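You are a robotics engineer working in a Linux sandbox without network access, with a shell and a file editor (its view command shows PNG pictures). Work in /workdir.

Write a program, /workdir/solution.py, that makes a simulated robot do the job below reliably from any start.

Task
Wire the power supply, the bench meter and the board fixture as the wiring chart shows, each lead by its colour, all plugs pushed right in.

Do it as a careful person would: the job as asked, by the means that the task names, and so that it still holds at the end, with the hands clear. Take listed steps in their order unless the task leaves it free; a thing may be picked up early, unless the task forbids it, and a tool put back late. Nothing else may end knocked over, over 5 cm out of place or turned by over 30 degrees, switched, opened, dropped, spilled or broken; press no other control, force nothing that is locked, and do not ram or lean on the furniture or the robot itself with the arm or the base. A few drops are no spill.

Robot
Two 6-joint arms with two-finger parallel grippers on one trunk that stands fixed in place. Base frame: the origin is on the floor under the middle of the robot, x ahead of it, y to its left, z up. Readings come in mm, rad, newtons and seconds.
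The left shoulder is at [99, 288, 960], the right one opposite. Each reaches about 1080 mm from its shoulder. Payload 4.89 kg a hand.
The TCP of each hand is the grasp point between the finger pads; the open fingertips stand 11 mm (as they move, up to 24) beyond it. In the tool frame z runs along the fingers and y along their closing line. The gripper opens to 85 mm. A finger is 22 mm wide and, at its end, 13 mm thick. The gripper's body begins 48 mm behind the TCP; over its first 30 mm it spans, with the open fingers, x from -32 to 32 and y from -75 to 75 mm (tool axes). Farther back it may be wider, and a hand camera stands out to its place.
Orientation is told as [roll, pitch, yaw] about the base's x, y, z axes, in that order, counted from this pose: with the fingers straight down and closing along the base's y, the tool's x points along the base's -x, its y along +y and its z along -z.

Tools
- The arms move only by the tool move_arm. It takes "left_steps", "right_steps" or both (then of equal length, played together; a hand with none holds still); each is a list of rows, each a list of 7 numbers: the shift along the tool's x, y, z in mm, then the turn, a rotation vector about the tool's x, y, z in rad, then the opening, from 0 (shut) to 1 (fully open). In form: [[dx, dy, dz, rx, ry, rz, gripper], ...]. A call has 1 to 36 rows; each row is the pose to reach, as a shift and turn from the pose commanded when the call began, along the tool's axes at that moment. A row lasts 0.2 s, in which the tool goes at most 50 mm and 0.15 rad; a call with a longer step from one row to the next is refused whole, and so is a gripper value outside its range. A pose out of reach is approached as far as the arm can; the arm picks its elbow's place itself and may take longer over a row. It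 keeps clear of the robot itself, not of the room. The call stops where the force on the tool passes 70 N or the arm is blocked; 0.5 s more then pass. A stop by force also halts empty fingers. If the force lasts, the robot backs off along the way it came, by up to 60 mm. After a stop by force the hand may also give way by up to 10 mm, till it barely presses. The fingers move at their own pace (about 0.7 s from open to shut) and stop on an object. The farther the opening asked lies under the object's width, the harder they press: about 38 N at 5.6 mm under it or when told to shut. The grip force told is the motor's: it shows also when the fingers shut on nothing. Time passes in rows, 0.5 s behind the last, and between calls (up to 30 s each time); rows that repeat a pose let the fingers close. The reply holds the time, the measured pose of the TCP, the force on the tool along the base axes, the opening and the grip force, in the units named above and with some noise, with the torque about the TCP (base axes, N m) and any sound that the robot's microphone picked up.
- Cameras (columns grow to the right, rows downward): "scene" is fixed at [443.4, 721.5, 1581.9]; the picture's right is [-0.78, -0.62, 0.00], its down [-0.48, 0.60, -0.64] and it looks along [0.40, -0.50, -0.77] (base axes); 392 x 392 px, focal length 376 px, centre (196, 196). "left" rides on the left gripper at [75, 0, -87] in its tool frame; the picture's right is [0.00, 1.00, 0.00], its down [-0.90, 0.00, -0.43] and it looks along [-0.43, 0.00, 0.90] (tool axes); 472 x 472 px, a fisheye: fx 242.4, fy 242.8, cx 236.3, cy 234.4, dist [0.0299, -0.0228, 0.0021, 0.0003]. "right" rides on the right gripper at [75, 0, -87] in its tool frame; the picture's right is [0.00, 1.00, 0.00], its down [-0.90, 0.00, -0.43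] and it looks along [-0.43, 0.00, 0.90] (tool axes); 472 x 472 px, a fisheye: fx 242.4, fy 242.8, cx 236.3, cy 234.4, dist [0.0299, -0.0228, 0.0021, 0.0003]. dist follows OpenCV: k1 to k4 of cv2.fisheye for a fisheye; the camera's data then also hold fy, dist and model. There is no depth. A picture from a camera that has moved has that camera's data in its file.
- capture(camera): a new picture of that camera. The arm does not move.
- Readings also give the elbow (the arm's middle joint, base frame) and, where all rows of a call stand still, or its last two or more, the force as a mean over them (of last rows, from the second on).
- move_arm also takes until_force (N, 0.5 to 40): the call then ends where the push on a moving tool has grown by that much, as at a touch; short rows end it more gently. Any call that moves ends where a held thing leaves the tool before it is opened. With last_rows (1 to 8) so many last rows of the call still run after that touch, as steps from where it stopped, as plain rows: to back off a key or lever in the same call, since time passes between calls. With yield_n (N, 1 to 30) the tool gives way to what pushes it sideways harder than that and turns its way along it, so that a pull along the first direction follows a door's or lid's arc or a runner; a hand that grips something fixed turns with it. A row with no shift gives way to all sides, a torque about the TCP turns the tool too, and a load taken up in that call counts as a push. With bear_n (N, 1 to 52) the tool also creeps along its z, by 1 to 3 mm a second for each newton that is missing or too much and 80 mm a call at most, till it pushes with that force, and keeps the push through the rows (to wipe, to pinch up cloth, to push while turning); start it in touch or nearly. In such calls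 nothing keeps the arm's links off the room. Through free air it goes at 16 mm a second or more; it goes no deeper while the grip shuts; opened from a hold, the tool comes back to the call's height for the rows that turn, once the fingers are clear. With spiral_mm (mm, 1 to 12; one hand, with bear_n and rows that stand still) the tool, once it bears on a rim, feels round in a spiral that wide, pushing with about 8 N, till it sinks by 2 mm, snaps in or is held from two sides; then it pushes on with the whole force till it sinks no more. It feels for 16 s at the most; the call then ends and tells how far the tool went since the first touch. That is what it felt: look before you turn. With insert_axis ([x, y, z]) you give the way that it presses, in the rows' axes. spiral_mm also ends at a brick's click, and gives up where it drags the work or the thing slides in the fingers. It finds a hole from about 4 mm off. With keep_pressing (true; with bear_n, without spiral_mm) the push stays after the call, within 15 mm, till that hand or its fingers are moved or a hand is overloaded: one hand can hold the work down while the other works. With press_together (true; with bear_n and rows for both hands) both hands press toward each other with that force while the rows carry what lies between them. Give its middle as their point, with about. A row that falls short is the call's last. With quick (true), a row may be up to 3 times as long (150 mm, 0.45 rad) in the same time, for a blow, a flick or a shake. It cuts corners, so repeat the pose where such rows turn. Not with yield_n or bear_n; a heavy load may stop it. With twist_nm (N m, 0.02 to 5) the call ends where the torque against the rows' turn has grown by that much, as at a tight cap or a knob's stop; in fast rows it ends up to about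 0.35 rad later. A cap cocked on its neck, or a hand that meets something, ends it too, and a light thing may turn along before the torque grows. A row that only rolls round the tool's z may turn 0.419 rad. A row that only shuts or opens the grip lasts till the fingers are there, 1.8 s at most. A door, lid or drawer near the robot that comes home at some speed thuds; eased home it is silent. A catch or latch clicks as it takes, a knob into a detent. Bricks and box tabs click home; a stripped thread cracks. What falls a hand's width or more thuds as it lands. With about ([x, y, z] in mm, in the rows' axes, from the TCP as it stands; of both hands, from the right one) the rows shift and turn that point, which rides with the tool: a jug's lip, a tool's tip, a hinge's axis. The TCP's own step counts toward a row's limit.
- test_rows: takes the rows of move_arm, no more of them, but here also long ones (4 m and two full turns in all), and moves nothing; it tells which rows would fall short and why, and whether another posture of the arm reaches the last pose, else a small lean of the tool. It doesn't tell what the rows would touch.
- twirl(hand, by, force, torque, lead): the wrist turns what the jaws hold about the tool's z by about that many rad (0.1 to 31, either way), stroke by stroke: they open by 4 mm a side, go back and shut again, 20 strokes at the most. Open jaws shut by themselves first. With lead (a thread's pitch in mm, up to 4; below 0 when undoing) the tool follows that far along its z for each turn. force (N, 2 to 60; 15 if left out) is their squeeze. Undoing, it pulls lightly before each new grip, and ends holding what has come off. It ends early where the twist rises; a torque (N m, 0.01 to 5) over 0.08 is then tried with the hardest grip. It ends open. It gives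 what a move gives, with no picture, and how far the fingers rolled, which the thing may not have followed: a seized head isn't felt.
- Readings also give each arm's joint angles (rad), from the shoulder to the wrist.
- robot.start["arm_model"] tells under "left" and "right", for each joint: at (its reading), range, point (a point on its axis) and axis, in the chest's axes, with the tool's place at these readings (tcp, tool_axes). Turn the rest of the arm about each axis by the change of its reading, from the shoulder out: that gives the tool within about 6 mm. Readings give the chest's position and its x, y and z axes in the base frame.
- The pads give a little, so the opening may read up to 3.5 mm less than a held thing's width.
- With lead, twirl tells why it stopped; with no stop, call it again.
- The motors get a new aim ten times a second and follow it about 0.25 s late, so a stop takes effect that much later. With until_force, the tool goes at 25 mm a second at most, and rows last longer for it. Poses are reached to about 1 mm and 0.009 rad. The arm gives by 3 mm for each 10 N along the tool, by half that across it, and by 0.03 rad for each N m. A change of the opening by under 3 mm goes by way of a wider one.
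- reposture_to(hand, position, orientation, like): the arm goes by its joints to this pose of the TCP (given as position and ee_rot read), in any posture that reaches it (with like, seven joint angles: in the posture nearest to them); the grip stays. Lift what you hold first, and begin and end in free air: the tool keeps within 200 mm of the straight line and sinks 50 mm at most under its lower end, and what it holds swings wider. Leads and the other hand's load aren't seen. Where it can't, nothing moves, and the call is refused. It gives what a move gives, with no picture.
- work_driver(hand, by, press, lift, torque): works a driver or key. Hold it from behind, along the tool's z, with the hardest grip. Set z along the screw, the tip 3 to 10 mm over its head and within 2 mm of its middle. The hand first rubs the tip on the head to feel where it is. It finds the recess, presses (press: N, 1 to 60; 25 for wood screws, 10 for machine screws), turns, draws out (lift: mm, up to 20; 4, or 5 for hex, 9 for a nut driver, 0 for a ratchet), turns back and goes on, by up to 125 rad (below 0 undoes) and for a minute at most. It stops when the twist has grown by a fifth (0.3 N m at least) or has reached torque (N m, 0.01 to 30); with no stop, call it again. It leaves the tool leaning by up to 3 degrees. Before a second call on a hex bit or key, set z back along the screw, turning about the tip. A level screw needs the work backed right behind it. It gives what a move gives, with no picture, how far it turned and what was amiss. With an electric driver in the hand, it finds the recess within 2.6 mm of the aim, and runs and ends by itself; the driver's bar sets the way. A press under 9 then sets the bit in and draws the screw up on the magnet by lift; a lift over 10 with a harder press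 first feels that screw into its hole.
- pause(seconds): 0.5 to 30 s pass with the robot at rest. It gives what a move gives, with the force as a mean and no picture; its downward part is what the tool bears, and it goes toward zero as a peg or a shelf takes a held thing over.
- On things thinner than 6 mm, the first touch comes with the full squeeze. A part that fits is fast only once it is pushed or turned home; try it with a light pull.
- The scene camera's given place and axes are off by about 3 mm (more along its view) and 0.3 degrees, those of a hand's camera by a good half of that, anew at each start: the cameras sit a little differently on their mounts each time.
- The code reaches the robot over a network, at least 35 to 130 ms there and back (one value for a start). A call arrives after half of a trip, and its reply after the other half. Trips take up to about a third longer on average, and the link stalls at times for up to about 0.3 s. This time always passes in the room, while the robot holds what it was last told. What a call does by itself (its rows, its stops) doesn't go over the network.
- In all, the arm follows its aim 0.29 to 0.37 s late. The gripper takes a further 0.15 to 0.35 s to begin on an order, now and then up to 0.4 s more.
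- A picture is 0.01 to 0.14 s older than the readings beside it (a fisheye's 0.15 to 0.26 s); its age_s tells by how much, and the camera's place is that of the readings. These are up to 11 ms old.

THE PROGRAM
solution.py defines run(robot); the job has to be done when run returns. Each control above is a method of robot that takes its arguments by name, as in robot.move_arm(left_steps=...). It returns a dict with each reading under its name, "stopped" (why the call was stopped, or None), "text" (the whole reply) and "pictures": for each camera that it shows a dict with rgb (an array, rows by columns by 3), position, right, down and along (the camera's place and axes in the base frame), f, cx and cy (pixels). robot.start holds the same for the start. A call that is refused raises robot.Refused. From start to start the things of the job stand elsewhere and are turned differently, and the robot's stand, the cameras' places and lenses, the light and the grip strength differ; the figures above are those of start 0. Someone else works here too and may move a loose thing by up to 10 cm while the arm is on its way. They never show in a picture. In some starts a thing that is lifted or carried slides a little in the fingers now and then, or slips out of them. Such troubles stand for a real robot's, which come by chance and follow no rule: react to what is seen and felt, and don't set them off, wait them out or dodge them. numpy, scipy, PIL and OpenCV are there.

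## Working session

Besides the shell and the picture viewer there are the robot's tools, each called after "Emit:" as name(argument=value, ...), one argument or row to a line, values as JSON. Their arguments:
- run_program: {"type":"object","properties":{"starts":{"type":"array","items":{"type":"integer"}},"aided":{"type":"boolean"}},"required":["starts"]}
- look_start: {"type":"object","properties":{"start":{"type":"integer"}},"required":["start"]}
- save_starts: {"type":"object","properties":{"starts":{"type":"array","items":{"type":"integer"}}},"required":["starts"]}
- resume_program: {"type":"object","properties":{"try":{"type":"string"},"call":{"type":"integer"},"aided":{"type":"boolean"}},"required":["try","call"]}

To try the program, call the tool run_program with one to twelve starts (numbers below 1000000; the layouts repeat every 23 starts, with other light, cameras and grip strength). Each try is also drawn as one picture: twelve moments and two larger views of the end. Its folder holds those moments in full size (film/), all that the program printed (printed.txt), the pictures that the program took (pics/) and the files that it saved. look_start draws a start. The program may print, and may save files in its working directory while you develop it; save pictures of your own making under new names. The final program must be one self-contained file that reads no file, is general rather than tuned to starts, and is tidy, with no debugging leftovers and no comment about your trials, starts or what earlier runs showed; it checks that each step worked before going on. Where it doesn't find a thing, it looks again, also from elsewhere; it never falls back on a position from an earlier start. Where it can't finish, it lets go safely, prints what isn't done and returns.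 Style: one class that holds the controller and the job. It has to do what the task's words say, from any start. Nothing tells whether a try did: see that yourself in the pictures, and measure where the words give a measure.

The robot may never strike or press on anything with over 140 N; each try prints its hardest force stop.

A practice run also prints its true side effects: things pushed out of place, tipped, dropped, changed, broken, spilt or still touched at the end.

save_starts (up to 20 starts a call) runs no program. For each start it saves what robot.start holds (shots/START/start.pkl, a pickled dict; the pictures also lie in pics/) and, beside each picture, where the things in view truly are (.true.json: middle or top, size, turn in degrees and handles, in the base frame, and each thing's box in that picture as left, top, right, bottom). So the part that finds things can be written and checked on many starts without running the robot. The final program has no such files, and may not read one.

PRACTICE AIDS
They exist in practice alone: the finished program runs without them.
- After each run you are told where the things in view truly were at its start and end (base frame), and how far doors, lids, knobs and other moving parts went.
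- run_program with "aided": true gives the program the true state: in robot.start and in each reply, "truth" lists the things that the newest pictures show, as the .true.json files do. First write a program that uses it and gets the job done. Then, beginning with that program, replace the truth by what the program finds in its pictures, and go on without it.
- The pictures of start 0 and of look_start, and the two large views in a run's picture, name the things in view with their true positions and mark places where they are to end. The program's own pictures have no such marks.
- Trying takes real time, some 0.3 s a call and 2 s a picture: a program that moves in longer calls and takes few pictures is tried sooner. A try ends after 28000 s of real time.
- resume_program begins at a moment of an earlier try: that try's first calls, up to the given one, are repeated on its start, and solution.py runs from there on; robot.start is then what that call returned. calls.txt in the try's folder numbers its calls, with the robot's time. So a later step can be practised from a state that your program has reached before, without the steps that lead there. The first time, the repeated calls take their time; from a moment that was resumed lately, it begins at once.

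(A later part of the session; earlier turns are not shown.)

Emit:
run_program(
  starts=[0],
  aided=true,
)

```text
start 0: the program ran to its end; ended at 21 s after 20 calls; force stops 0; side effects: none; picture: runs/003_start0/film.png
truly, at the start (base frame, mm): yellow test lead middle [675.0, 468.0, 743.0]; yellow test plug middle [793.0, 554.0, 746.0], turned -90.0 degrees; yellow test plug middle [794.0, 384.0, 746.0], turned -90.0 degrees; black test lead middle [638.0, 263.0, 743.0]; black test plug middle [756.0, 348.0, 746.0], turned -90.0 degrees; black test plug middle [755.0, 178.0, 746.0], turned -90.0 degrees; red test lead middle [695.0, -36.0, 743.0]; red test plug middle [798.0, 67.0, 746.0], turned -81.0 degrees; red test plug middle [826.0, -100.0, 746.0], turned -81.0 degrees
truly, at the end (base frame, mm): yellow test lead middle [675.0, 468.0, 743.0]; yellow test plug middle [793.0, 554.0, 746.0], turned -90.0 degrees; yellow test plug middle [794.0, 384.0, 746.0], turned -90.0 degrees; black test lead middle [638.0, 263.0, 743.0]; black test plug middle [756.0, 348.0, 746.0], turned -90.0 degrees; black test plug middle [755.0, 178.0, 746.0], turned -90.0 degrees; red test lead middle [695.0, -36.0, 743.0]; red test plug middle [798.0, 67.0, 746.0], turned -81.0 degrees; red test plug middle [826.0, -100.0, 746.0], turned -81.0 degrees; wiring chart middle [1169.0, 215.0, 873.0], turned -91.0 degrees
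, 468.0, 743.0], 'corners': [[635.0, 401.0, 742.0], [769.0, 384.0, 746.0], [768.0, 554.0, 746.0], [634.0, 535.0, 742.0]], 'top_z': 746.0}, {'name': 'yellow test plug', 'centre': [793.0, 554.0, 746.0], 'size': [13.0, 13.0, 54.0], 'yaw': -90.0, 'tilt': 90, 'foot_top_z': [740.0, 753.0]}, {'name': 'yellow test plug', 'centre': [794.0, 384.0, 746.0], 'size': [13.0, 13.0, 54.0], 'yaw': -90.0, 'tilt': 90, 'foot_top_z': [740.0, 753.0]}, {'name': 'black test lead', 'centre': [638.0, 263.0, 743.0], 'corners': [[605.0, 191.0, 742.0], [730.0, 178.0, 746.0], [731.0, 348.0, 746.0], [606.0, 335.0, 742.0]], 'top_z': 746.0}, {'name': 'black test plug', 'centre': [756.0, 348.0, 746.0], 'size': [13.0, 13.0, 54.0], 'yaw': -90.0, 'tilt': 90, 'foot_top_z': [740.0, 753.0]}, {'name': 'black test plug', 'centre': [755.0, 178.0, 746.0], 'size': [13.0, 13.0, 54.0], 'yaw': -90.0, 'tilt': 90, 'foot_top_z': [740.0, 753.0]}, {'name': 'red test lead', 'centre': [695.0, -36.0, 743.0], 'corners': [[676.0, -112.0, 742.0], [801.0, -104.0, 746.0], [773.0, 63.0, 746.0], [646.0, 29.0, 742.0]], 'top_z': 746.0}, {'name': 'red test plug', 'centre': [798.0, 67.0, 746.0], 'size': [13.0, 13.0, 54.0], 'yaw': -81.0, 'tilt': 90, 'foot_top_z': [740.0, 753.0]}, {'name': 'red test plug', 'centre': [826.0, -100.0, 746.0], 'size': [13.0, 13.0, 54.0], 'yaw': -81.0, 'tilt': 90, 'foot_top_z': [740.0, 753.0]}, {'name': 'wiring chart', 'centre': [1169.0, 215.0, 873.0], 'size': [420.0, 193.0, 265.0], 'yaw': -91.0, 'tilt': 0, 'foot_top_z': [740.0, 1005.0]}]
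go left [780 230 950] n 5 err [-0.3  1.5  0.8] [-0.    -0.004 -0.001] F [0.9, 0.8, 0.5] gap 85.1 0.0 None [] clk 6.8 0.9
go left [800 230 900] n 3 err [ 0.3 -1.3  1.3] [ 0.004  0.007 -0.001] F [-0.6, 0.3, 0.1] gap 85.1 0.0 None [] clk 8.4 0.7
go left [830 380 850] n 5 err [ 0.5 -0.1 -3. ] [-0.003 -0.01   0.001] F [0.3, 0.0, 0.0] gap 85.1 0.2 None [] clk 10.3 0.8
go left [830 230 850] n 4 err [-0.7  0.5 -0.3] [-0.002  0.004  0.004] F [0.1, 0.2, 0.6] gap 85.1 0.1 None [] clk 12.1 0.9
go left [830  80 850] n 4 err [ 1.6 -0.7  1.2] [-0.002  0.004  0.004] F [-0.2, -0.4, -0.2] gap 85.1 0.1 None [] clk 13.9 0.9
go left [794 384 850] n 8 err [0.4 2.2 0.1] [-0.    -0.006 -0.007] F [1.0, 0.2, 0.3] gap 85.1 0.0 None [] clk 16.4 1.1
go left [794 384 790] n 2 err [-1.  -0.9  0.7] [0.001 0.003 0.   ] F [0.4, 0.1, -0.1] gap 30.2 0.1 None [] clk 18.5 0.9
go left [ 850  230 1000] n 7 err [ 1.3 -0.9 -1.2] [0.003 0.003 0.001] F [-0.3, -0.2, -0.4] gap 85.1 0.0 None [] clk 21.0 1.0
```

```bash
cd /workdir; ls -R runs/003_start0; cat runs/003_start0/calls.txt | cut -c1-200| head -8; cut -c1-1500 runs/003_start0/printed.txt | grep -v "^\[{" | head -70; python3 -c "
import cv2,numpy as np,glob
d='runs/003_start0/'
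ims=[cv2.imread(glob.glob(d+f'**/a{i}.png',recursive=True)[0]) for i in range(9)]
cv2.imwrite('m1.png',np.vstack([np.hstack(ims[r*3:r*3+3]) for r in range(3)]))
"
```

```text
runs/003_start0:
a0.pkl
a0.png
a1.pkl
a1.png
a2.pkl
a2.png
a3.pkl
a3.png
a4.pkl
a4.png
a5.pkl
a5.png
a6.pkl
a6.png
a7.pkl
a7.png
a7s.pkl
a7s.png
a8.pkl
a8.png
calls.txt
film
film.png
pics
printed.txt
solution.py

runs/003_start0/film:
00_0s.png
01_0s.png
02_7s.png
03_7s.png
04_12s.png
05_12s.png
06_19s.png
07_19s.png
08_19s.png
09_19s.png
10_21s.png
11_21s.png

runs/003_start0/pics:
000_left.json
000_left.png
000_right.json
000_right.png
000_scene.json
000_scene.png
003_left.json
003_left.png
006_left.json
006_left.png
008_left.json
008_left.png
010_left.json
010_left.png
013_left.json
013_left.png
015_left.json
015_left.png
017_left.json
017_left.png
020_left.json
020_left.png
021_scene.json
021_scene.png
023_left.json
023_left.png
1 2.0 s move_arm
2 4.8 s move_arm
3 5.0 s capture
4 6.8 s move_arm
5 6.9 s capture
6 8.4 s move_arm
7 8.5 s capture
8 10.3 s move_arm
dict_keys(['stopped', 'text', 'clock', 'left_position', 'left_ee_rot', 'left_wrist_force', 'left_torque', 'left_finger_gap', 'left_grasp_force', 'left_joint angles', 'left_elbow', 'right_position', 'right_ee_rot', 'right_wrist_force', 'right_torque', 'right_finger_gap', 'right_grasp_force', 'right_joint angles', 'right_elbow', 'chest position', 'chest axes', 'truth', 'pictures', 'arm_model'])
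{'left': {'at': [-0.28903, -0.27943, 0.0, 2.12302, 1.84359, 1.5708, -0.28938], 'range': [[-2.96706, 2.96706], [-1.65806, 1.95477], [0.0, 0.0], [0.03491, 2.86234], [-1.15192, 4.76475], [-2.96706, 2.96706], [-3.05433, 3.05433]], 'point': [[60.0, 420.0, 0.0], [99.3, 287.7, 0.0], [99.3, 287.7, 0.0], [-50.4, 379.9, 408.5], [311.5, 487.5, 302.9], [347.7, 365.7, 302.9], [443.5, 394.2, 202.9]], 'axis': [[0.0, 0.0, -1.0], [-0.285, 0.9585, 0.0], [0.0, 0.0, 0.0], [-0.285, 0.9585, 0.0], [0.285, -0.9585, 0.0], [0.9585, 0.285, 0.0], [0.0, 0.0, 1.0]], 'slides': [False, False, False, False, False, False, False], 'tcp': [443.5, 394.2, 60.9], 'tool_axes': [[-1.0, 0.0004, 0.0], [0.0004, 1.0, 0.0], [0.0, 0.0, -1.0]]}, 'right': {'at': [0.33877, 0.18204, 0.0, 1.47777, 1.65981, 1.5708, 0.33912], 'range': [[-2.96706, 2.96706], [-1.65806, 1.95477], [0.0, 0.0], [0.03491, 2.86234], [-1.15192, 4.76475], [-2.96706, 2.96706], [-3.05433, 3.05433]], 'point': [[60.0, -420.0, 0.0], [14.1, -289.8, 0.0], [14.1, -289.8, 0.0], [130.2, -387.8, 418.0], [498.5, -258.1, 383.2], [456.3, -138.3, 383.2], [550.6, -105.0, 283.2]], 'axis': [[0.0, 0.0, 1.0], [-0.3324, 0.9432, 0.0], [0.0, 0.0, 0.0], [-0.3324, 0.9432, 0.0], [0.3324, -0.9432, 0.0], [-0.9432, -0.3324, 0.0], [0.0, 0.0, -1.0]], 'slides': [False, False, False, False, False, False, False], 'tcp': [550.6, -105.0, 141.1], 'tool_axes': [[-1.0, 0.0004, 0.0], [0.0004, 1.0, 0.0], [0.0, 0.0, -1.0]]}}
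go right [ 600 -300 1100] n 6 err [-0.2 -0.5  0.2] [0.    0.001 0.   ] F [0.4, -0.1, -0.1] gap 85.1 0.0 None [] clk 2.0 1.1
clock: 2.0
left_position: [443.1, 393.0, 1020.9]
left_ee_rot: [-0.001, 0.001, -0.002]
left_wrist_force: [-0.2, -0.1, 0.7]
left_torque: [0.02, 0.0, -0.01]
left_finger_gap: 85.1
left_grasp_force: 0.1
left_joint angles: [-0.288, -0.279, 0.0, 2.122, 1.843, 1.571, -0.29]
left_elbow: [-49.0, 378.4, 1371.5]
right_position: [599.8, -300.5, 1100.2]
right_ee_rot: [0.0, 0.001, 0.0]
right_wrist_force: [0.4, -0.1, -0.1]
right_torque: [0.05, 0.04, -0.01]
right_finger_gap: 85.1
right_grasp_force: 0.0
right_joint angles: [-0.026, 0.11, 0.0, 1.566, 1.676, 1.569, -0.026]
right_elbow: [108.1, -415.9, 1383.4]
right joints allow a turn about the tool's z of: [2.967, -2.967]
chest position: [0.8, -0.9, 960.6]
chest axes: [[1.0, -0.0001, 0.0], [0.0001, 1.0, 0.0001], [0.0, -0.0001, 1.0]]
go left [ 780  230 1000] n 10 err [ 0.8  1.3 -0.1] [ 0.001  0.003 -0.   ] F [0.6, -0.2, -0.7] gap 85.1 0.1 None [] clk 4.8 1.2
taken
dict_keys(['stopped', 'text', 'taken', 'truth', 'pictures'])
go left [780 230 950] n 5 err [-0.3  1.5  0.8] [-0.    -0.004 -0.001] F [0.9, 0.8, 0.5] gap 85.1 0.0 None [] clk 6.8 0.9
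go left [800 230 900] n 3 err [ 0.3 -1.3  1.3] [ 0.004  0.007 -0.001] F [-0.6, 0.3, 0.1] gap 85.1 0.0 None [] clk 8.4 0.7
go left [830 380 850] n 5 err [ 0.5 -0.1 -3. ] [-0.003 -0.01   0.001] F [0.3, 0.0, 0.0] gap 85.1 0.2 None [] clk 10.3 0.8
go left [830 230 850] n 4 err [-0.7  0.5 -0.3] [-0.002  0.004  0.004] F [0.1, 0.2, 0.6] gap 85.1 0.1 None [] clk 12.1 0.9
go left [830  80 850] n 4 err [ 1.6 -0.7  1.2] [-0.002  0.004  0.004] F [-0.2, -0.4, -0.2] gap 85.1 0.1 None [] clk 13.9 0.9
go left [794 384 850] n 8 err [0.4 2.2 0.1] [-0.    -0.006 -0.007] F [1.0, 0.2, 0.3] gap 85.1 0.0 None [] clk 16.4 1.1
go left [794 384 790] n 2 err [-1.  -0.9  0.7] [0.001 0.003 0.   ] F [0.4, 0.1, -0.1] gap 30.2 0.1 None [] clk 18.5 0.9
go left [ 850  230 1000] n 7 err [ 1.3 -0.9 -1.2] [0.003 0.003 0.001] F [-0.3, -0.2, -0.4] gap 85.1 0.0 None [] clk 21.0 1.0
```

View /workdir/m1.png

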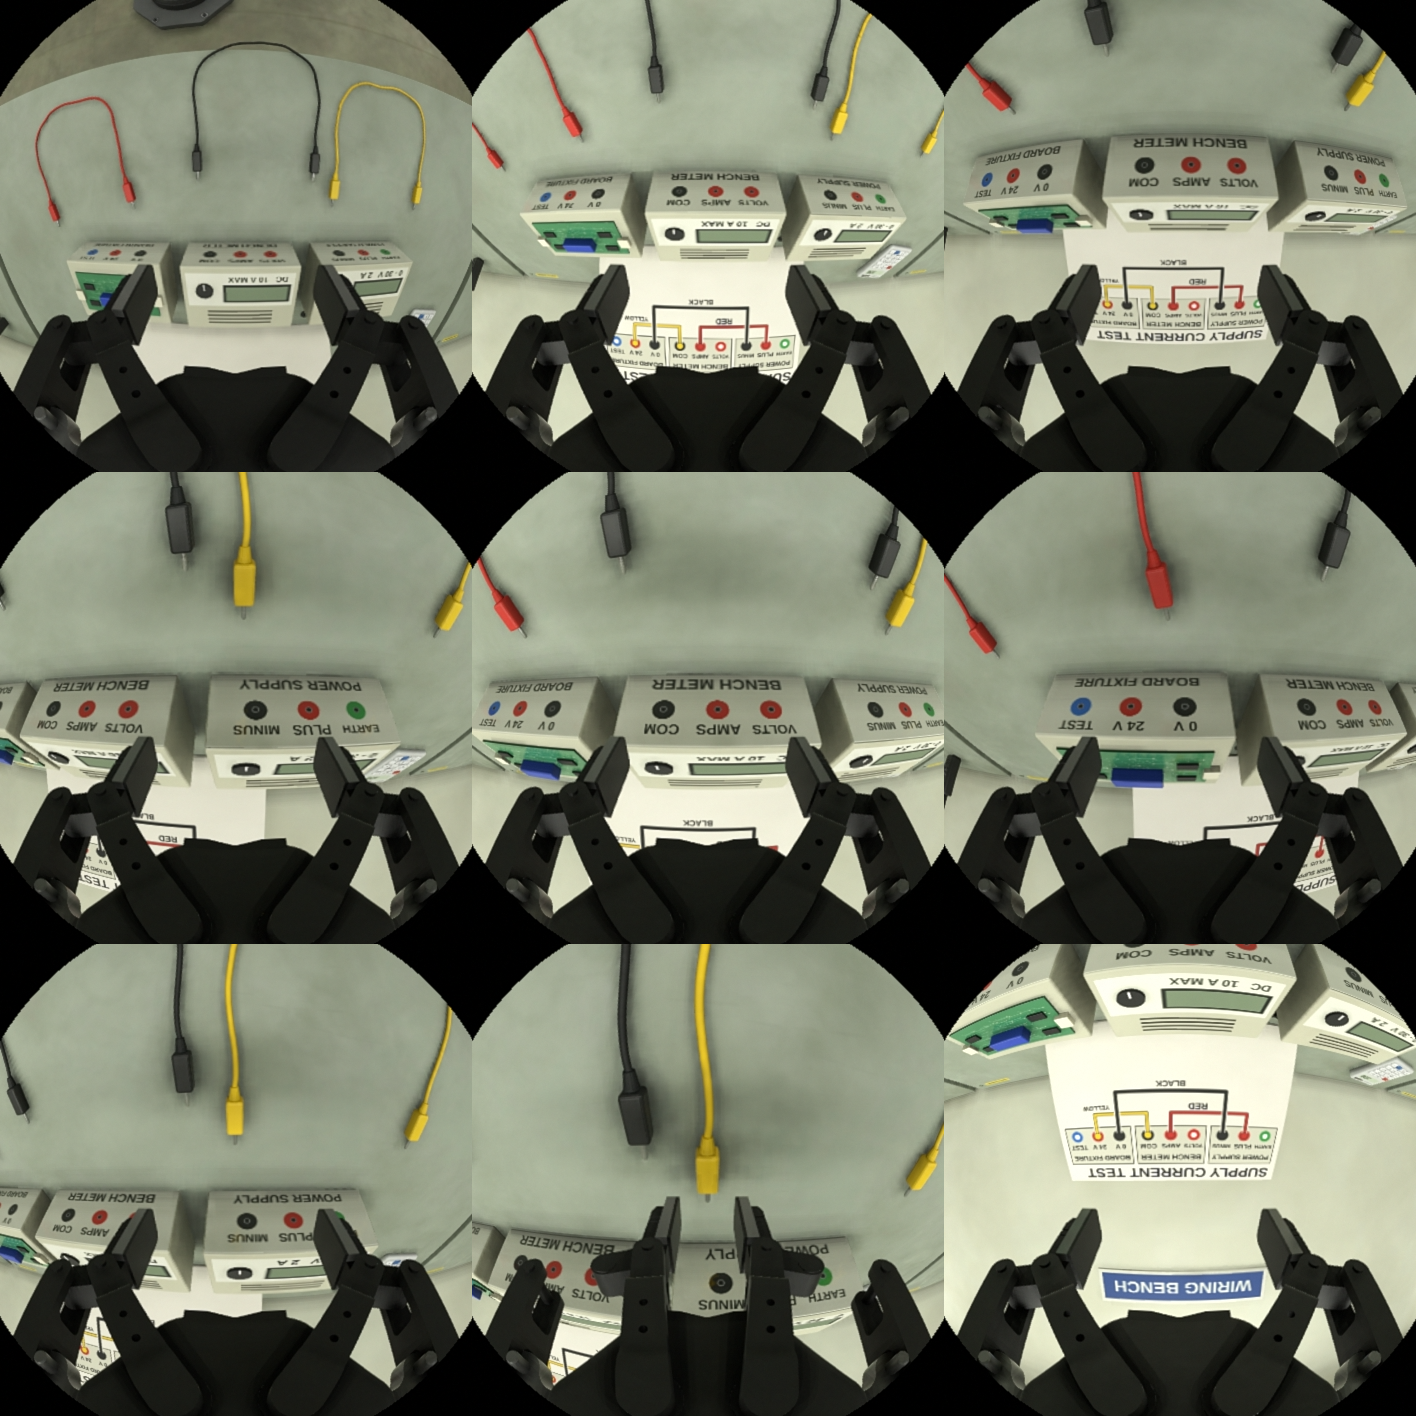

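```bash
cd /workdir; cat > dev/cam.py <<'EOF'
import numpy as np, cv2, pickle
class Cam:
    def __init__(s, pic):
        s.rgb = pic['rgb']; s.p = np.array(pic['position'],float)
        A = np.array([pic['right'],pic['down'],pic['along']],float)
        u,_,v = np.linalg.svd(A); s.A = u@v
        s.f = np.array([pic['f'], pic.get('fy',pic['f'])]); s.c=np.array([pic['cx'],pic['cy']])
        s.fish = pic.get('model')=='fisheye'; s.k = np.array(pic.get('dist',[0,0,0,0]),float)
    def project(s, P):
        q = (np.asarray(P,float)-s.p)@s.A.T
        if not s.fish: return q[...,:2]/q[...,2:]*s.f+s.c
        r = np.maximum(np.hypot(q[...,0],q[...,1]),1e-9); t=np.arctan2(r,q[...,2]); t2=t*t
        d = t*(1+t2*(s.k[0]+t2*(s.k[1]+t2*(s.k[2]+t2*s.k[3]))))
        return q[...,:2]*(d/r)[...,None]*s.f+s.c
    def ray(s, uv):
        m=(np.asarray(uv,float)-s.c)/s.f
        if not s.fish:
            q=np.concatenate([m,np.ones(m.shape[:-1]+(1,))],-1); q/=np.linalg.norm(q,axis=-1,keepdims=True); return q@s.A
        d=np.maximum(np.hypot(m[...,0],m[...,1]),1e-9); t=d.copy()
        for _ in range(8):
            t2=t*t; t=d/(1+t2*(s.k[0]+t2*(s.k[1]+t2*(s.k[2]+t2*s.k[3]))))
        q=np.concatenate([m*(np.sin(t)/d)[...,None],np.cos(t)[...,None]],-1)
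        return q@s.A
    def onz(s,uv,z):
        r=s.ray(uv); return s.p+r*((z-s.p[2])/r[...,2])[...,None]
    def warp(s,o,a,b,na,nb,interp=cv2.INTER_CUBIC):
        P=np.asarray(o,float)+np.arange(na)[None,:,None]*np.asarray(a,float)+np.arange(nb)[:,None,None]*np.asarray(b,float)
        uv=s.project(P).astype(np.float32)
        return cv2.remap(s.rgb,uv[...,0],uv[...,1],interp)
def load(f):
    r=pickle.load(open(f,'rb')); return Cam(list(r['pictures'].values())[0])
def tri(cams,uvs):
    A=np.zeros((3,3));b=np.zeros(3)
    for c,uv in zip(cams,uvs):
        r=c.ray(uv);M=np.eye(3)-np.outer(r,r);A+=M;b+=M@c.p
    P=np.linalg.solve(A,b)
    return P,[np.round(c.project(P)-uv,1) for c,uv in zip(cams,uvs)]
EOF
python3 -c "
import sys;sys.path.insert(0,'dev')
from cam import *
d='runs/003_start0/'
C=[load(d+f'a{i}.pkl') for i in range(9)]
off=lambda i,u,v:np.array([u-472*(i%3),v-472*(i//3)],float)
for n,obs in dict(minus=[(1,830,196),(2,1331,173),(3,255,709),(4,875,709),(6,247,1221),(7,721,1283)],plus=[(1,857,197),(2,1358,176),(3,308,709),(4,905,708),(6,293,1220)],earth=[(1,880,199),(2,1382,179),(3,355,709),(4,928,708),(7,824,1277)],
 volts=[(1,750,191),(2,1237,165),(3,128,709),(4,771,709)],amps=[(1,715,191),(2,1191,164),(3,87,708),(4,717,709),(5,1345,707)],com=[(1,680,191),(2,1144,165),(3,53,708),(4,663,709),(5,1306,707)],
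 v0=[(1,598,194),(2,1044,172),(4,552,709),(5,1185,707)],v24=[(1,570,195),(2,1013,176),(4,521,708),(5,1131,707)],test=[(1,545,197),(2,987,180),(4,494,708),(5,1080,707)]).items():
    P,e=tri([C[o[0]] for o in obs],[off(*o) for o in obs]);print(n,P.round(1),e)
a=cv2.resize(C[3].rgb[40:330,130:420][::-1,::-1],None,fx=2.7,fy=2.7,interpolation=cv2.INTER_CUBIC)
b=cv2.resize(C[7].rgb[100:390,90:380][::-1,::-1],None,fx=2.7,fy=2.7,interpolation=cv2.INTER_CUBIC)
cv2.imwrite('m1.png',np.hstack([a,b])[:,:,::-1])
"
```

```text
minus [889.6 394.9 775.3] [array([ 0.1, -0.9]), array([-0.4, -1.4]), array([-0.3,  1.3]), array([0.4, 0.6]), array([-0.3,  1.5]), array([ 0.8, -0.4])]
plus [890.7 441.  773.8] [array([-0.6, -0.4]), array([ 1.2, -1.2]), array([-0.1,  0.7]), array([-0.6,  0.9]), array([0.2, 0.9])]
earth [891.7 487.4 773.8] [array([-0.2, -0.2]), array([ 1.1, -0. ]), array([0.4, 1.4]), array([-0. ,  1.2]), array([-1.5, -2.2])]
volts [889.1 283.6 775. ] [array([1. , 0.8]), array([-1.3, -1.1]), array([-0.5, -0.2]), array([0.5, 0.2])]
amps [888.6 238.4 775.2] [array([0.3, 0.4]), array([-1., -1.]), array([-0.8,  0.4]), array([2. , 0.1]), array([-0.5,  0. ])]
com [888.8 193.  775.3] [array([-1. ,  0.8]), array([-0.8, -1.2]), array([-0.1,  0.2]), array([2.1, 0.1]), array([ 0.5, -0. ])]
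v0 [887.   82.8 777.1] [array([-0.7,  0.5]), array([-1.3, -0.6]), array([1.7, 0.1]), array([ 0.9, -0. ])]
v24 [887.5  37.9 776.4] [array([-0.3,  1.1]), array([-1.2, -1. ]), array([0.8, 0.5]), array([ 1.1, -0.7])]
test [886.9  -7.4 777. ] [array([-0.4,  1. ]), array([-1.9, -0.7]), array([1.3, 0.4]), array([ 1.5, -0.7])]
```

View /workdir/m1.png

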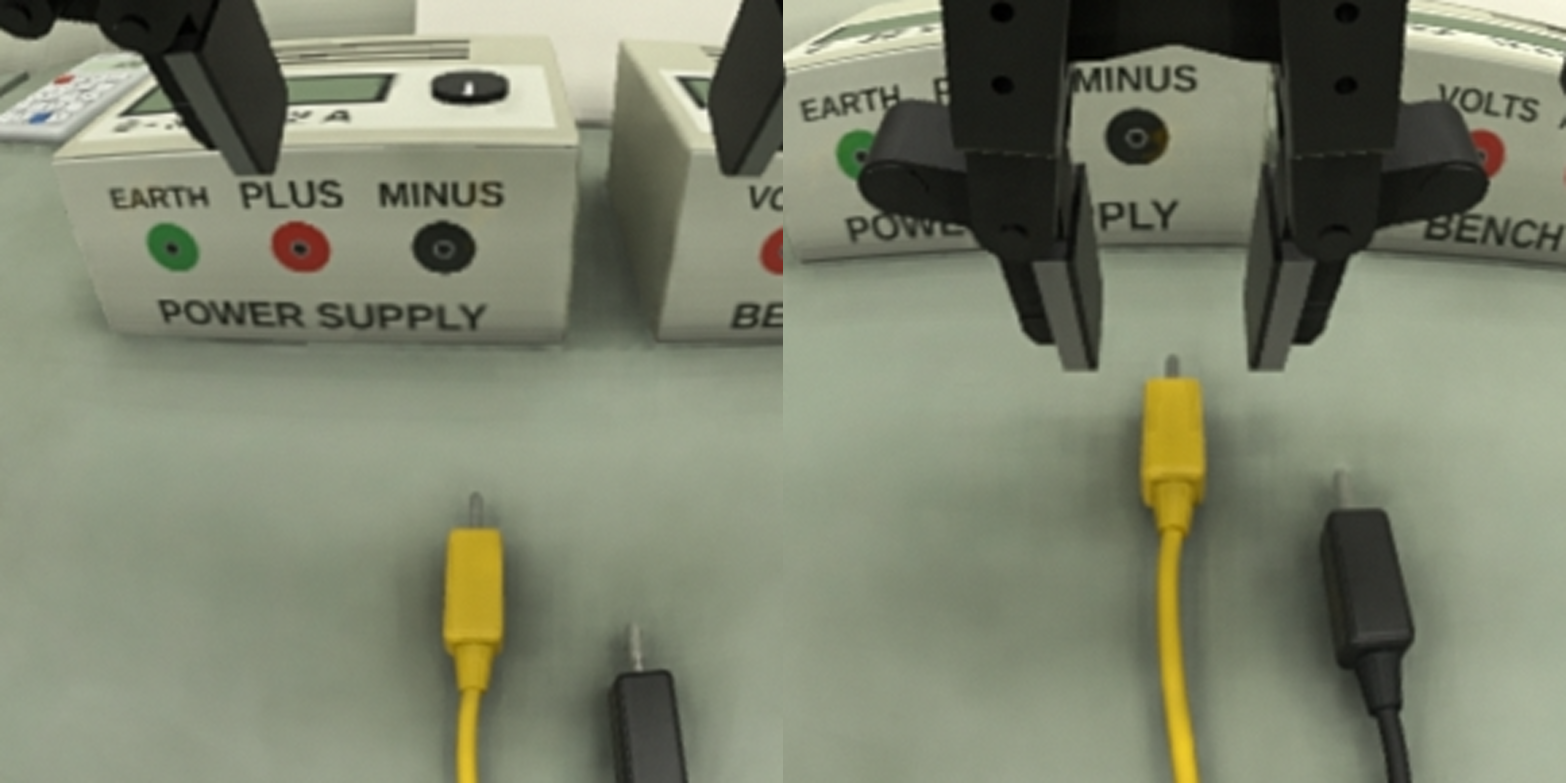

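```bash
cd /workdir; python3 -c "
import sys;sys.path.insert(0,'dev')
from cam import *
d='runs/003_start0/'
C=[load(d+f'a{i}.pkl') for i in range(9)]
def grid(im,k):
    im=im.copy()
    for i in range(0,im.shape[1],10*k): im[:12,i]=(0,0,255); im[::6,i]=(0,0,255)
    for i in range(0,im.shape[0],10*k): im[i,:12]=(0,0,255); im[i,::6]=(0,0,255)
    return im
k=6
ims=[grid(C[i].warp([834,404,z],[0,-1/k,0],[-1/k,0,0],40*k,80*k),k) for i,z in [(3,753),(3,746.5),(6,753),(6,746.5),(7,753),(7,746.5)]]
top=np.hstack(ims)
k=4
f=np.hstack([grid(C[3].warp([890,530,830],[0,-1/k,0],[0,0,-1/k],180*k,100*k),k),grid(C[5].warp([887,130,830],[0,-1/k,0],[0,0,-1/k],180*k,100*k),k)])
cv2.imwrite('m1.png',np.vstack([top,f])[:,:,::-1])
"
```

```text
(no output)
```

View /workdir/m1.png

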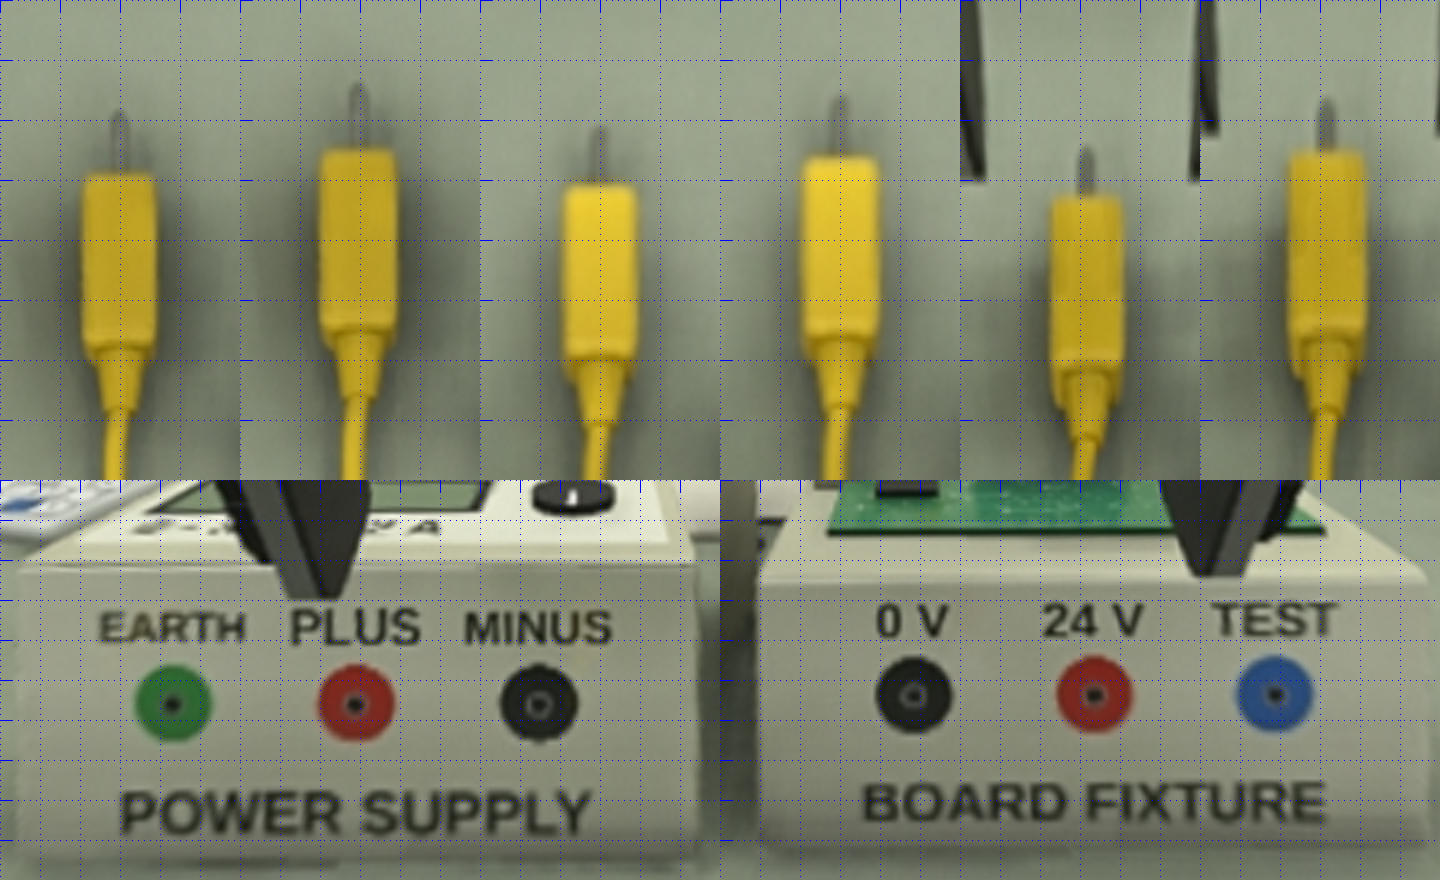

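```bash
cd /workdir; cat > dev/base.py <<'EOF'
import numpy as np, cv2, pickle, time
from scipy.spatial.transform import Rotation as Rot
np.set_printoptions(suppress=True, linewidth=200)
R0 = np.diag([-1., 1., -1.])
def rpy(r, p, y): return Rot.from_euler('xyz', [r, p, y]).as_matrix() @ R0
def tool(yaw, lean): return rpy(0, -np.radians(lean), np.radians(yaw))
class B:
    def __init__(s, robot):
        s.robot = robot; s.r = robot.start; s.g = {h: min(1,s.r[h+'_finger_gap']/85) for h in ('left','right')}
        s.cmd = {h: s.pose(h) for h in ('left','right')}
    def pose(s, h): return np.array(s.r[h+'_position']), rpy(*s.r[h+'_ee_rot'])
    def rows(s, h, p, R, step=40, turn=.13, n=None):
        p0, Ra = s.cmd[h]
        d = Ra.T @ (np.array(p, float) - p0); w = Rot.from_matrix(Ra.T @ R).as_rotvec()
        n = n or max(1, int(np.ceil(max(np.linalg.norm(d)/step, np.linalg.norm(w)/turn))))
        return [[*map(float,d*k/n), *map(float,w*k/n), s.g[h]] for k in range(1, n+1)]
    def show(s,h,tag):
        q, Q = s.pose(h); p,R=s.cmd[h]
        print(tag, h, np.round(p,1), 'err', np.round(q-p,1), np.round(Rot.from_matrix(Q@R.T).as_rotvec(),3), 'F', s.r[h+'_wrist_force'], 'gap', s.r[h+'_finger_gap'], s.r[h+'_grasp_force'], s.r['stopped'], 'clk',s.r['clock'])
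        ex=[l for l in s.r['text'].split('\n') if not l.startswith(('left_','right_','clock','chest')) and 'joints allow' not in l]
        if ex: print('    ',ex)
    def go(s, h, p, R, g=None, step=40, hold=0, **kw):
        if g is not None: s.g[h] = g
        rows = s.rows(h, p, R, step)
        rows += [rows[-1]]*hold
        s.r = s.robot.move_arm(**{h+'_steps': rows}, **kw)
        s.cmd[h]=(np.array(p,float),R)
        s.show(h,'go')
        if s.r['stopped'] or 'bear_n' in kw: s.cmd[h]=(s.pose(h)[0],R)
        return s.r
    def pause(s,h,t=.5):
        s.r=s.robot.pause(seconds=t); s.show(h,'  pause')
    def snap(s, c, name):
        r = s.robot.capture(camera=c); r['reading']={k:v for k,v in s.r.items() if k not in('pictures','arm_model')}
        pickle.dump(r, open(name+'.pkl','wb'))
        cv2.imwrite(name+'.png', r['pictures'][c]['rgb'][:,:,::-1])
        return r
    def truth(s,r,name):
        for t in r.get('truth',[]):
            if name in t['name']: print('     T',t)
EOF
cat dev/base.py > solution.py; cat >> solution.py <<'EOF'
def run(robot):
    b = B(robot); L='left'
    b.go('right', [600,-300,1100], tool(0,0))
    R=tool(0,10); z=R[:,2]
    b.go(L,[794,554,860],R,g=.4); b.pause(L); b.pause(L); b.pause(L,2)
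    tip=np.array([791,554,740+2+1.9])
    b.go(L,tip-24*z+[0,0,20],R); b.pause(L); b.snap(L,'b0')
    b.go(L,tip-24*z,R,step=10); b.pause(L); b.snap(L,'b1')
    b.go(L,tip-24*z,R,g=0); b.pause(L); b.truth(b.snap(L,'b2'),'yellow test plug')
    b.go(L,tip-24*z+[0,0,40],R); b.pause(L); b.truth(b.snap(L,'b3'),'yellow test plug')
    off=tip-24*z-np.array([821,554,746.5])
    S=np.array([887,441,777.5])
    b.go(L,S+off+[-40,0,20],R); b.pause(L); b.truth(b.snap(L,'b4'),'yellow test plug')
    b.go(L,S+off+[-20,0,0],R); b.pause(L); b.truth(b.snap(L,'b5'),'yellow test plug')
    b.go(L,S+off+[-8,0,0],R); b.pause(L); b.truth(b.snap(L,'b6'),'yellow test plug')
    b.go(L,S+off+[16,0,0],R,step=1.5,until_force=4); b.pause(L); b.truth(b.snap(L,'b7'),'yellow test plug')
    b.go(L,b.cmd[L][0],R,hold=2,bear_n=25,spiral_mm=4,insert_axis=list(map(float,R.T@[1,0,0]))); b.pause(L); b.truth(b.snap(L,'b8'),'yellow test plug')
    b.go(L,b.cmd[L][0],R,g=.3); b.pause(L); b.truth(b.snap(L,'b9'),'yellow test plug')
    b.go(L,b.cmd[L][0]+[-10,0,50],R,g=.3); b.pause(L); b.truth(b.snap(L,'b10'),'yellow test plug')
    b.go(L,b.cmd[L][0]+[0,0,50],R,g=1); b.pause(L); b.truth(b.snap(L,'b11'),'yellow')
EOF
cat > dev/mont.py <<'EOF'
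import sys,cv2,numpy as np,glob
# usage: mont.py out cols scale crop(x0,y0,x1,y1|-) files...
out,cols,k,crop=sys.argv[1],int(sys.argv[2]),float(sys.argv[3]),sys.argv[4]
ims=[]
for f in sys.argv[5:]:
    im=cv2.imread(f)
    if crop!='-':
        x0,y0,x1,y1=map(int,crop.split(',')); im=im[y0:y1,x0:x1]
    im=cv2.resize(im,None,fx=k,fy=k,interpolation=cv2.INTER_CUBIC if k>=1 else cv2.INTER_AREA)
    cv2.putText(im,'/'.join(f.split('/')[-2:])[-26:],(3,12),0,.4,(255,0,255),1); ims.append(im)
H=max(i.shape[0] for i in ims);W=max(i.shape[1] for i in ims)
ims=[cv2.copyMakeBorder(i,0,H-i.shape[0],0,W-i.shape[1],0) for i in ims]
while len(ims)%cols: ims.append(ims[0]*0)
cv2.imwrite(out,np.vstack([np.hstack(ims[r:r+cols]) for r in range(0,len(ims),cols)]))
EOF
```

```text
(no output)
```

Emit:
run_program(
  starts=[0],
  aided=true,
)

```text
start 0: the program ran to its end; ended at 48 s after 41 calls; force stops 0; side effects: none; picture: runs/004_start0/film.png
truly, at the start (base frame, mm): yellow test lead middle [675.0, 468.0, 743.0]; yellow test plug middle [793.0, 554.0, 746.0], turned -90.0 degrees; yellow test plug middle [794.0, 384.0, 746.0], turned -90.0 degrees; black test lead middle [638.0, 263.0, 743.0]; black test plug middle [756.0, 348.0, 746.0], turned -90.0 degrees; black test plug middle [755.0, 178.0, 746.0], turned -90.0 degrees; red test lead middle [695.0, -36.0, 743.0]; red test plug middle [798.0, 67.0, 746.0], turned -81.0 degrees; red test plug middle [826.0, -100.0, 746.0], turned -81.0 degrees
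truly, at the end (base frame, mm): yellow test lead middle [718.0, 418.0, 751.0]; yellow test plug middle [872.0, 440.0, 780.0], turned -90.0 degrees; yellow test plug middle [793.0, 382.0, 746.0], turned -75.0 degrees; black test lead middle [638.0, 263.0, 743.0]; black test plug middle [756.0, 348.0, 746.0], turned -90.0 degrees; black test plug middle [755.0, 178.0, 746.0], turned -90.0 degrees; red test lead middle [695.0, -36.0, 743.0]; red test plug middle [798.0, 67.0, 746.0], turned -81.0 degrees; red test plug middle [826.0, -100.0, 746.0], turned -81.0 degrees; wiring chart middle [1169.0, 215.0, 873.0], turned -91.0 degrees; calculator middle [1150.0, 700.0, 750.0], turned -102.0 degrees
s now the measured one clk 37.7
     ['the left tool went since the first touch: [14.0, -2.5, 3.3]', 'heard: snap', 'stopped in row 3 (left hand): it sank and bears again, or is held from two sides; the commanded pose is now the measured one']
  pause left [868.3 439.4 804.1] err [0.  0.1 0. ] [ 0.     0.03  -0.004] F [-4.5, -2.1, 2.6] gap 12.6 37.6 None clk 38.8
     T {'name': 'yellow test plug', 'centre': [872.0, 440.0, 781.0], 'size': [13.0, 13.0, 54.0], 'yaw': -90.0, 'tilt': 88, 'foot_top_z': [773.0, 788.0]}
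     T {'name': 'yellow test plug', 'centre': [793.0, 382.0, 746.0], 'size': [13.0, 13.0, 54.0], 'yaw': -75.0, 'tilt': 90, 'foot_top_z': [740.0, 753.0]}
go left [868.3 439.4 804.1] err [0.  0.1 0. ] [ 0.     0.028 -0.004] F [-0.7, 0.5, -0.8] gap 26.0 0.0 None clk 40.8
  pause left [868.3 439.4 804.1] err [0.  0.1 0. ] [ 0.     0.028 -0.004] F [-0.8, 1.3, 0.4] gap 26.0 0.0 None clk 41.9
     T {'name': 'yellow test plug', 'centre': [872.0, 440.0, 780.0], 'size': [13.0, 13.0, 54.0], 'yaw': -90.0, 'tilt': 89, 'foot_top_z': [773.0, 787.0]}
     T {'name': 'yellow test plug', 'centre': [793.0, 382.0, 746.0], 'size': [13.0, 13.0, 54.0], 'yaw': -75.0, 'tilt': 90, 'foot_top_z': [740.0, 753.0]}
go left [858.3 439.4 854.1] err [ 3.  -1.2 -2.1] [ 0.     0.028 -0.004] F [-0.1, -0.3, -0.1] gap 26.0 0.0 None clk 43.3
  pause left [858.3 439.4 854.1] err [ 2.9 -1.3 -2.1] [ 0.     0.028 -0.004] F [-0.2, 0.2, -0.3] gap 26.0 0.0 None clk 44.4
     T {'name': 'yellow test plug', 'centre': [872.0, 440.0, 780.0], 'size': [13.0, 13.0, 54.0], 'yaw': -90.0, 'tilt': 89, 'foot_top_z': [773.0, 787.0]}
     T {'name': 'yellow test plug', 'centre': [793.0, 382.0, 746.0], 'size': [13.0, 13.0, 54.0], 'yaw': -75.0, 'tilt': 90, 'foot_top_z': [740.0, 753.0]}
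go left [858.3 439.4 904.1] err [ 3.8  1.4 -2.5] [-0.008  0.034 -0.003] F [0.1, 0.2, 0.0] gap 85.2 0.2 None clk 46.4
  pause left [858.3 439.4 904.1] err [ 3.8  1.4 -2.6] [-0.008  0.034 -0.003] F [0.3, -0.5, 0.7] gap 85.2 0.0 None clk 47.6
     T {'name': 'yellow test lead', 'centre': [718.0, 418.0, 751.0], 'corners': [[663.0, 358.0, 742.0], [847.0, 440.0, 780.0], [847.0, 440.0, 780.0], [640.0, 409.0, 742.0]], 'top_z': 780.0}
     T {'name': 'yellow test plug', 'centre': [872.0, 440.0, 780.0], 'size': [13.0, 13.0, 54.0], 'yaw': -90.0, 'tilt': 89, 'foot_top_z': [773.0, 787.0]}
     T {'name': 'yellow test plug', 'centre': [793.0, 382.0, 746.0], 'size': [13.0, 13.0, 54.0], 'yaw': -75.0, 'tilt': 90, 'foot_top_z': [740.0, 753.0]}
```

```bash
cd /workdir; d=$(ls -d runs/* | tail -1); head -32 $d/printed.txt | cut -c1-220; python3 dev/mont.py m1.png 4 1.6 116,130,356,370 $d/b{0,1,2,3,4,5,6,7,8,9,10,11}.png
```

```text
go right [ 600. -300. 1100.] err [-0.5 -0.6  0.1] [0.    0.001 0.   ] F [0.3, -0.1, -0.1] gap 85.1 0.0 None clk 2.1
go left [794. 554. 860.] err [ 0.6  0.4 -0.3] [ 0.001 -0.    -0.003] F [0.6, -0.1, 0.3] gap 34.1 0.1 None clk 5.2
  pause left [794. 554. 860.] err [ 0.7  0.4 -0.1] [ 0.002 -0.002 -0.002] F [1.0, 0.4, 0.2] gap 34.1 0.1 None clk 6.3
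  pause left [794. 554. 860.] err [ 0.7  0.4 -0.1] [ 0.002 -0.002 -0.002] F [0.0, -0.2, 0.1] gap 34.1 0.1 None clk 7.4
  pause left [794. 554. 860.] err [ 0.7  0.4 -0.1] [ 0.002 -0.002 -0.002] F [0.2, -0.2, -0.6] gap 34.1 0.1 None clk 10.0
go left [786.8 554.  787.5] err [1.2 0.8 1.2] [-0.    -0.002 -0.002] F [0.2, -0.6, -0.2] gap 34.1 0.0 None clk 11.2
  pause left [786.8 554.  787.5] err [1.2 0.9 1.2] [ 0.002 -0.002 -0.002] F [-1.1, 1.0, -0.3] gap 34.1 0.0 None clk 12.3
go left [786.8 554.  767.5] err [1.1 1.6 0.9] [ 0.002 -0.002 -0.002] F [-0.4, 0.9, -0.4] gap 34.1 0.0 None clk 13.8
  pause left [786.8 554.  767.5] err [1.  1.6 0.9] [ 0.002 -0.002 -0.002] F [-0.1, 0.4, -0.9] gap 34.1 0.2 None clk 14.8
go left [786.8 554.  767.5] err [1.  1.6 0.9] [ 0.002 -0.002 -0.002] F [-0.6, 0.9, -0.1] gap 13.4 37.6 None clk 16.6
  pause left [786.8 554.  767.5] err [1.  1.6 0.9] [ 0.002 -0.002 -0.002] F [0.4, 0.1, -0.1] gap 13.4 37.7 None clk 17.8
     T {'name': 'yellow test plug', 'centre': [793.0, 555.0, 747.0], 'size': [13.0, 13.0, 54.0], 'yaw': -90.0, 'tilt': 90, 'foot_top_z': [740.0, 753.0]}
     T {'name': 'yellow test plug', 'centre': [794.0, 384.0, 746.0], 'size': [13.0, 13.0, 54.0], 'yaw': -90.0, 'tilt': 90, 'foot_top_z': [740.0, 753.0]}
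go left [786.8 554.  807.5] err [0.5 0.8 1.1] [ 0.002 -0.002 -0.002] F [-0.1, 0.0, -0.1] gap 13.4 37.9 None clk 19.0
  pause left [786.8 554.  807.5] err [0.6 1.  1.3] [ 0.002 -0.002 -0.002] F [-0.6, 0.2, -0.8] gap 13.4 37.6 None clk 20.2
     T {'name': 'yellow test plug', 'centre': [792.0, 555.0, 787.0], 'size': [13.0, 13.0, 54.0], 'yaw': -90.0, 'tilt': 90, 'foot_top_z': [780.0, 794.0]}
     T {'name': 'yellow test plug', 'centre': [794.0, 384.0, 746.0], 'size': [13.0, 13.0, 54.0], 'yaw': -90.0, 'tilt': 90, 'foot_top_z': [740.0, 753.0]}
go left [812.8 441.  818.5] err [ 0.8 -0.3  2.1] [ 0.002 -0.002 -0.002] F [0.2, -0.7, 0.4] gap 13.4 37.8 None clk 21.8
  pause left [812.8 441.  818.5] err [ 1.3 -0.6  1.8] [ 0.002 -0.002 -0.002] F [-0.5, 0.1, 0.0] gap 13.4 37.4 None clk 22.9
     T {'name': 'yellow test plug', 'centre': [819.0, 441.0, 798.0], 'size': [13.0, 13.0, 54.0], 'yaw': -90.0, 'tilt': 90, 'foot_top_z': [792.0, 805.0]}
     T {'name': 'yellow test plug', 'centre': [793.0, 383.0, 746.0], 'size': [13.0, 13.0, 54.0], 'yaw': -80.0, 'tilt': 90, 'foot_top_z': [740.0, 753.0]}
go left [832.8 441.  798.5] err [1.4 0.  1.1] [ 0.002 -0.002 -0.002] F [-0.7, -0.3, 0.7] gap 13.4 37.6 None clk 24.1
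  pause left [832.8 441.  798.5] err [1.4 0.2 1. ] [ 0.002 -0.002 -0.002] F [0.9, -0.4, 0.0] gap 13.4 37.5 None clk 25.3
     T {'name': 'yellow test plug', 'centre': [839.0, 441.0, 778.0], 'size': [13.0, 13.0, 54.0], 'yaw': -90.0, 'tilt': 90, 'foot_top_z': [771.0, 785.0]}
     T {'name': 'yellow test plug', 'centre': [793.0, 383.0, 746.0], 'size': [13.0, 13.0, 54.0], 'yaw': -79.0, 'tilt': 90, 'foot_top_z': [740.0, 753.0]}
go left [844.8 441.  798.5] err [-0.1  0.9  0.7] [ 0.002 -0.002 -0.002] F [-0.5, -0.2, -0.4] gap 13.4 38.0 None clk 26.4
  pause left [844.8 441.  798.5] err [-0.1  1.1  0.9] [ 0.002 -0.002 -0.002] F [0.1, -0.7, -0.2] gap 12.6 37.8 None clk 27.6
     T {'name': 'yellow test plug', 'centre': [850.0, 442.0, 778.0], 'size': [13.0, 13.0, 54.0], 'yaw': -90.0, 'tilt': 90, 'foot_top_z': [771.0, 785.0]}
     T {'name': 'yellow test plug', 'centre': [793.0, 382.0, 746.0], 'size': [13.0, 13.0, 54.0], 'yaw': -78.0, 'tilt': 90, 'foot_top_z': [740.0, 753.0]}
go left [868.8 441.  798.5] err [-15.    2.3   0.6] [ 0.002 -0.002 -0.002] F [-2.4, 0.8, -0.4] gap 12.6 37.4 stopped in row 8 (left hand): the force on the tool changed by as much as was asked; the commanded pose now lie
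     ["stopped in row 8 (left hand): the force on the tool changed by as much as was asked; the commanded pose now lies on the row's line, as far along as the tool got"]
  pause left [853.8 443.3 799.1] err [0. 0. 0.] [ 0.002 -0.002 -0.002] F [-1.7, -0.5, -0.3] gap 12.6 37.9 None clk 31.1
```

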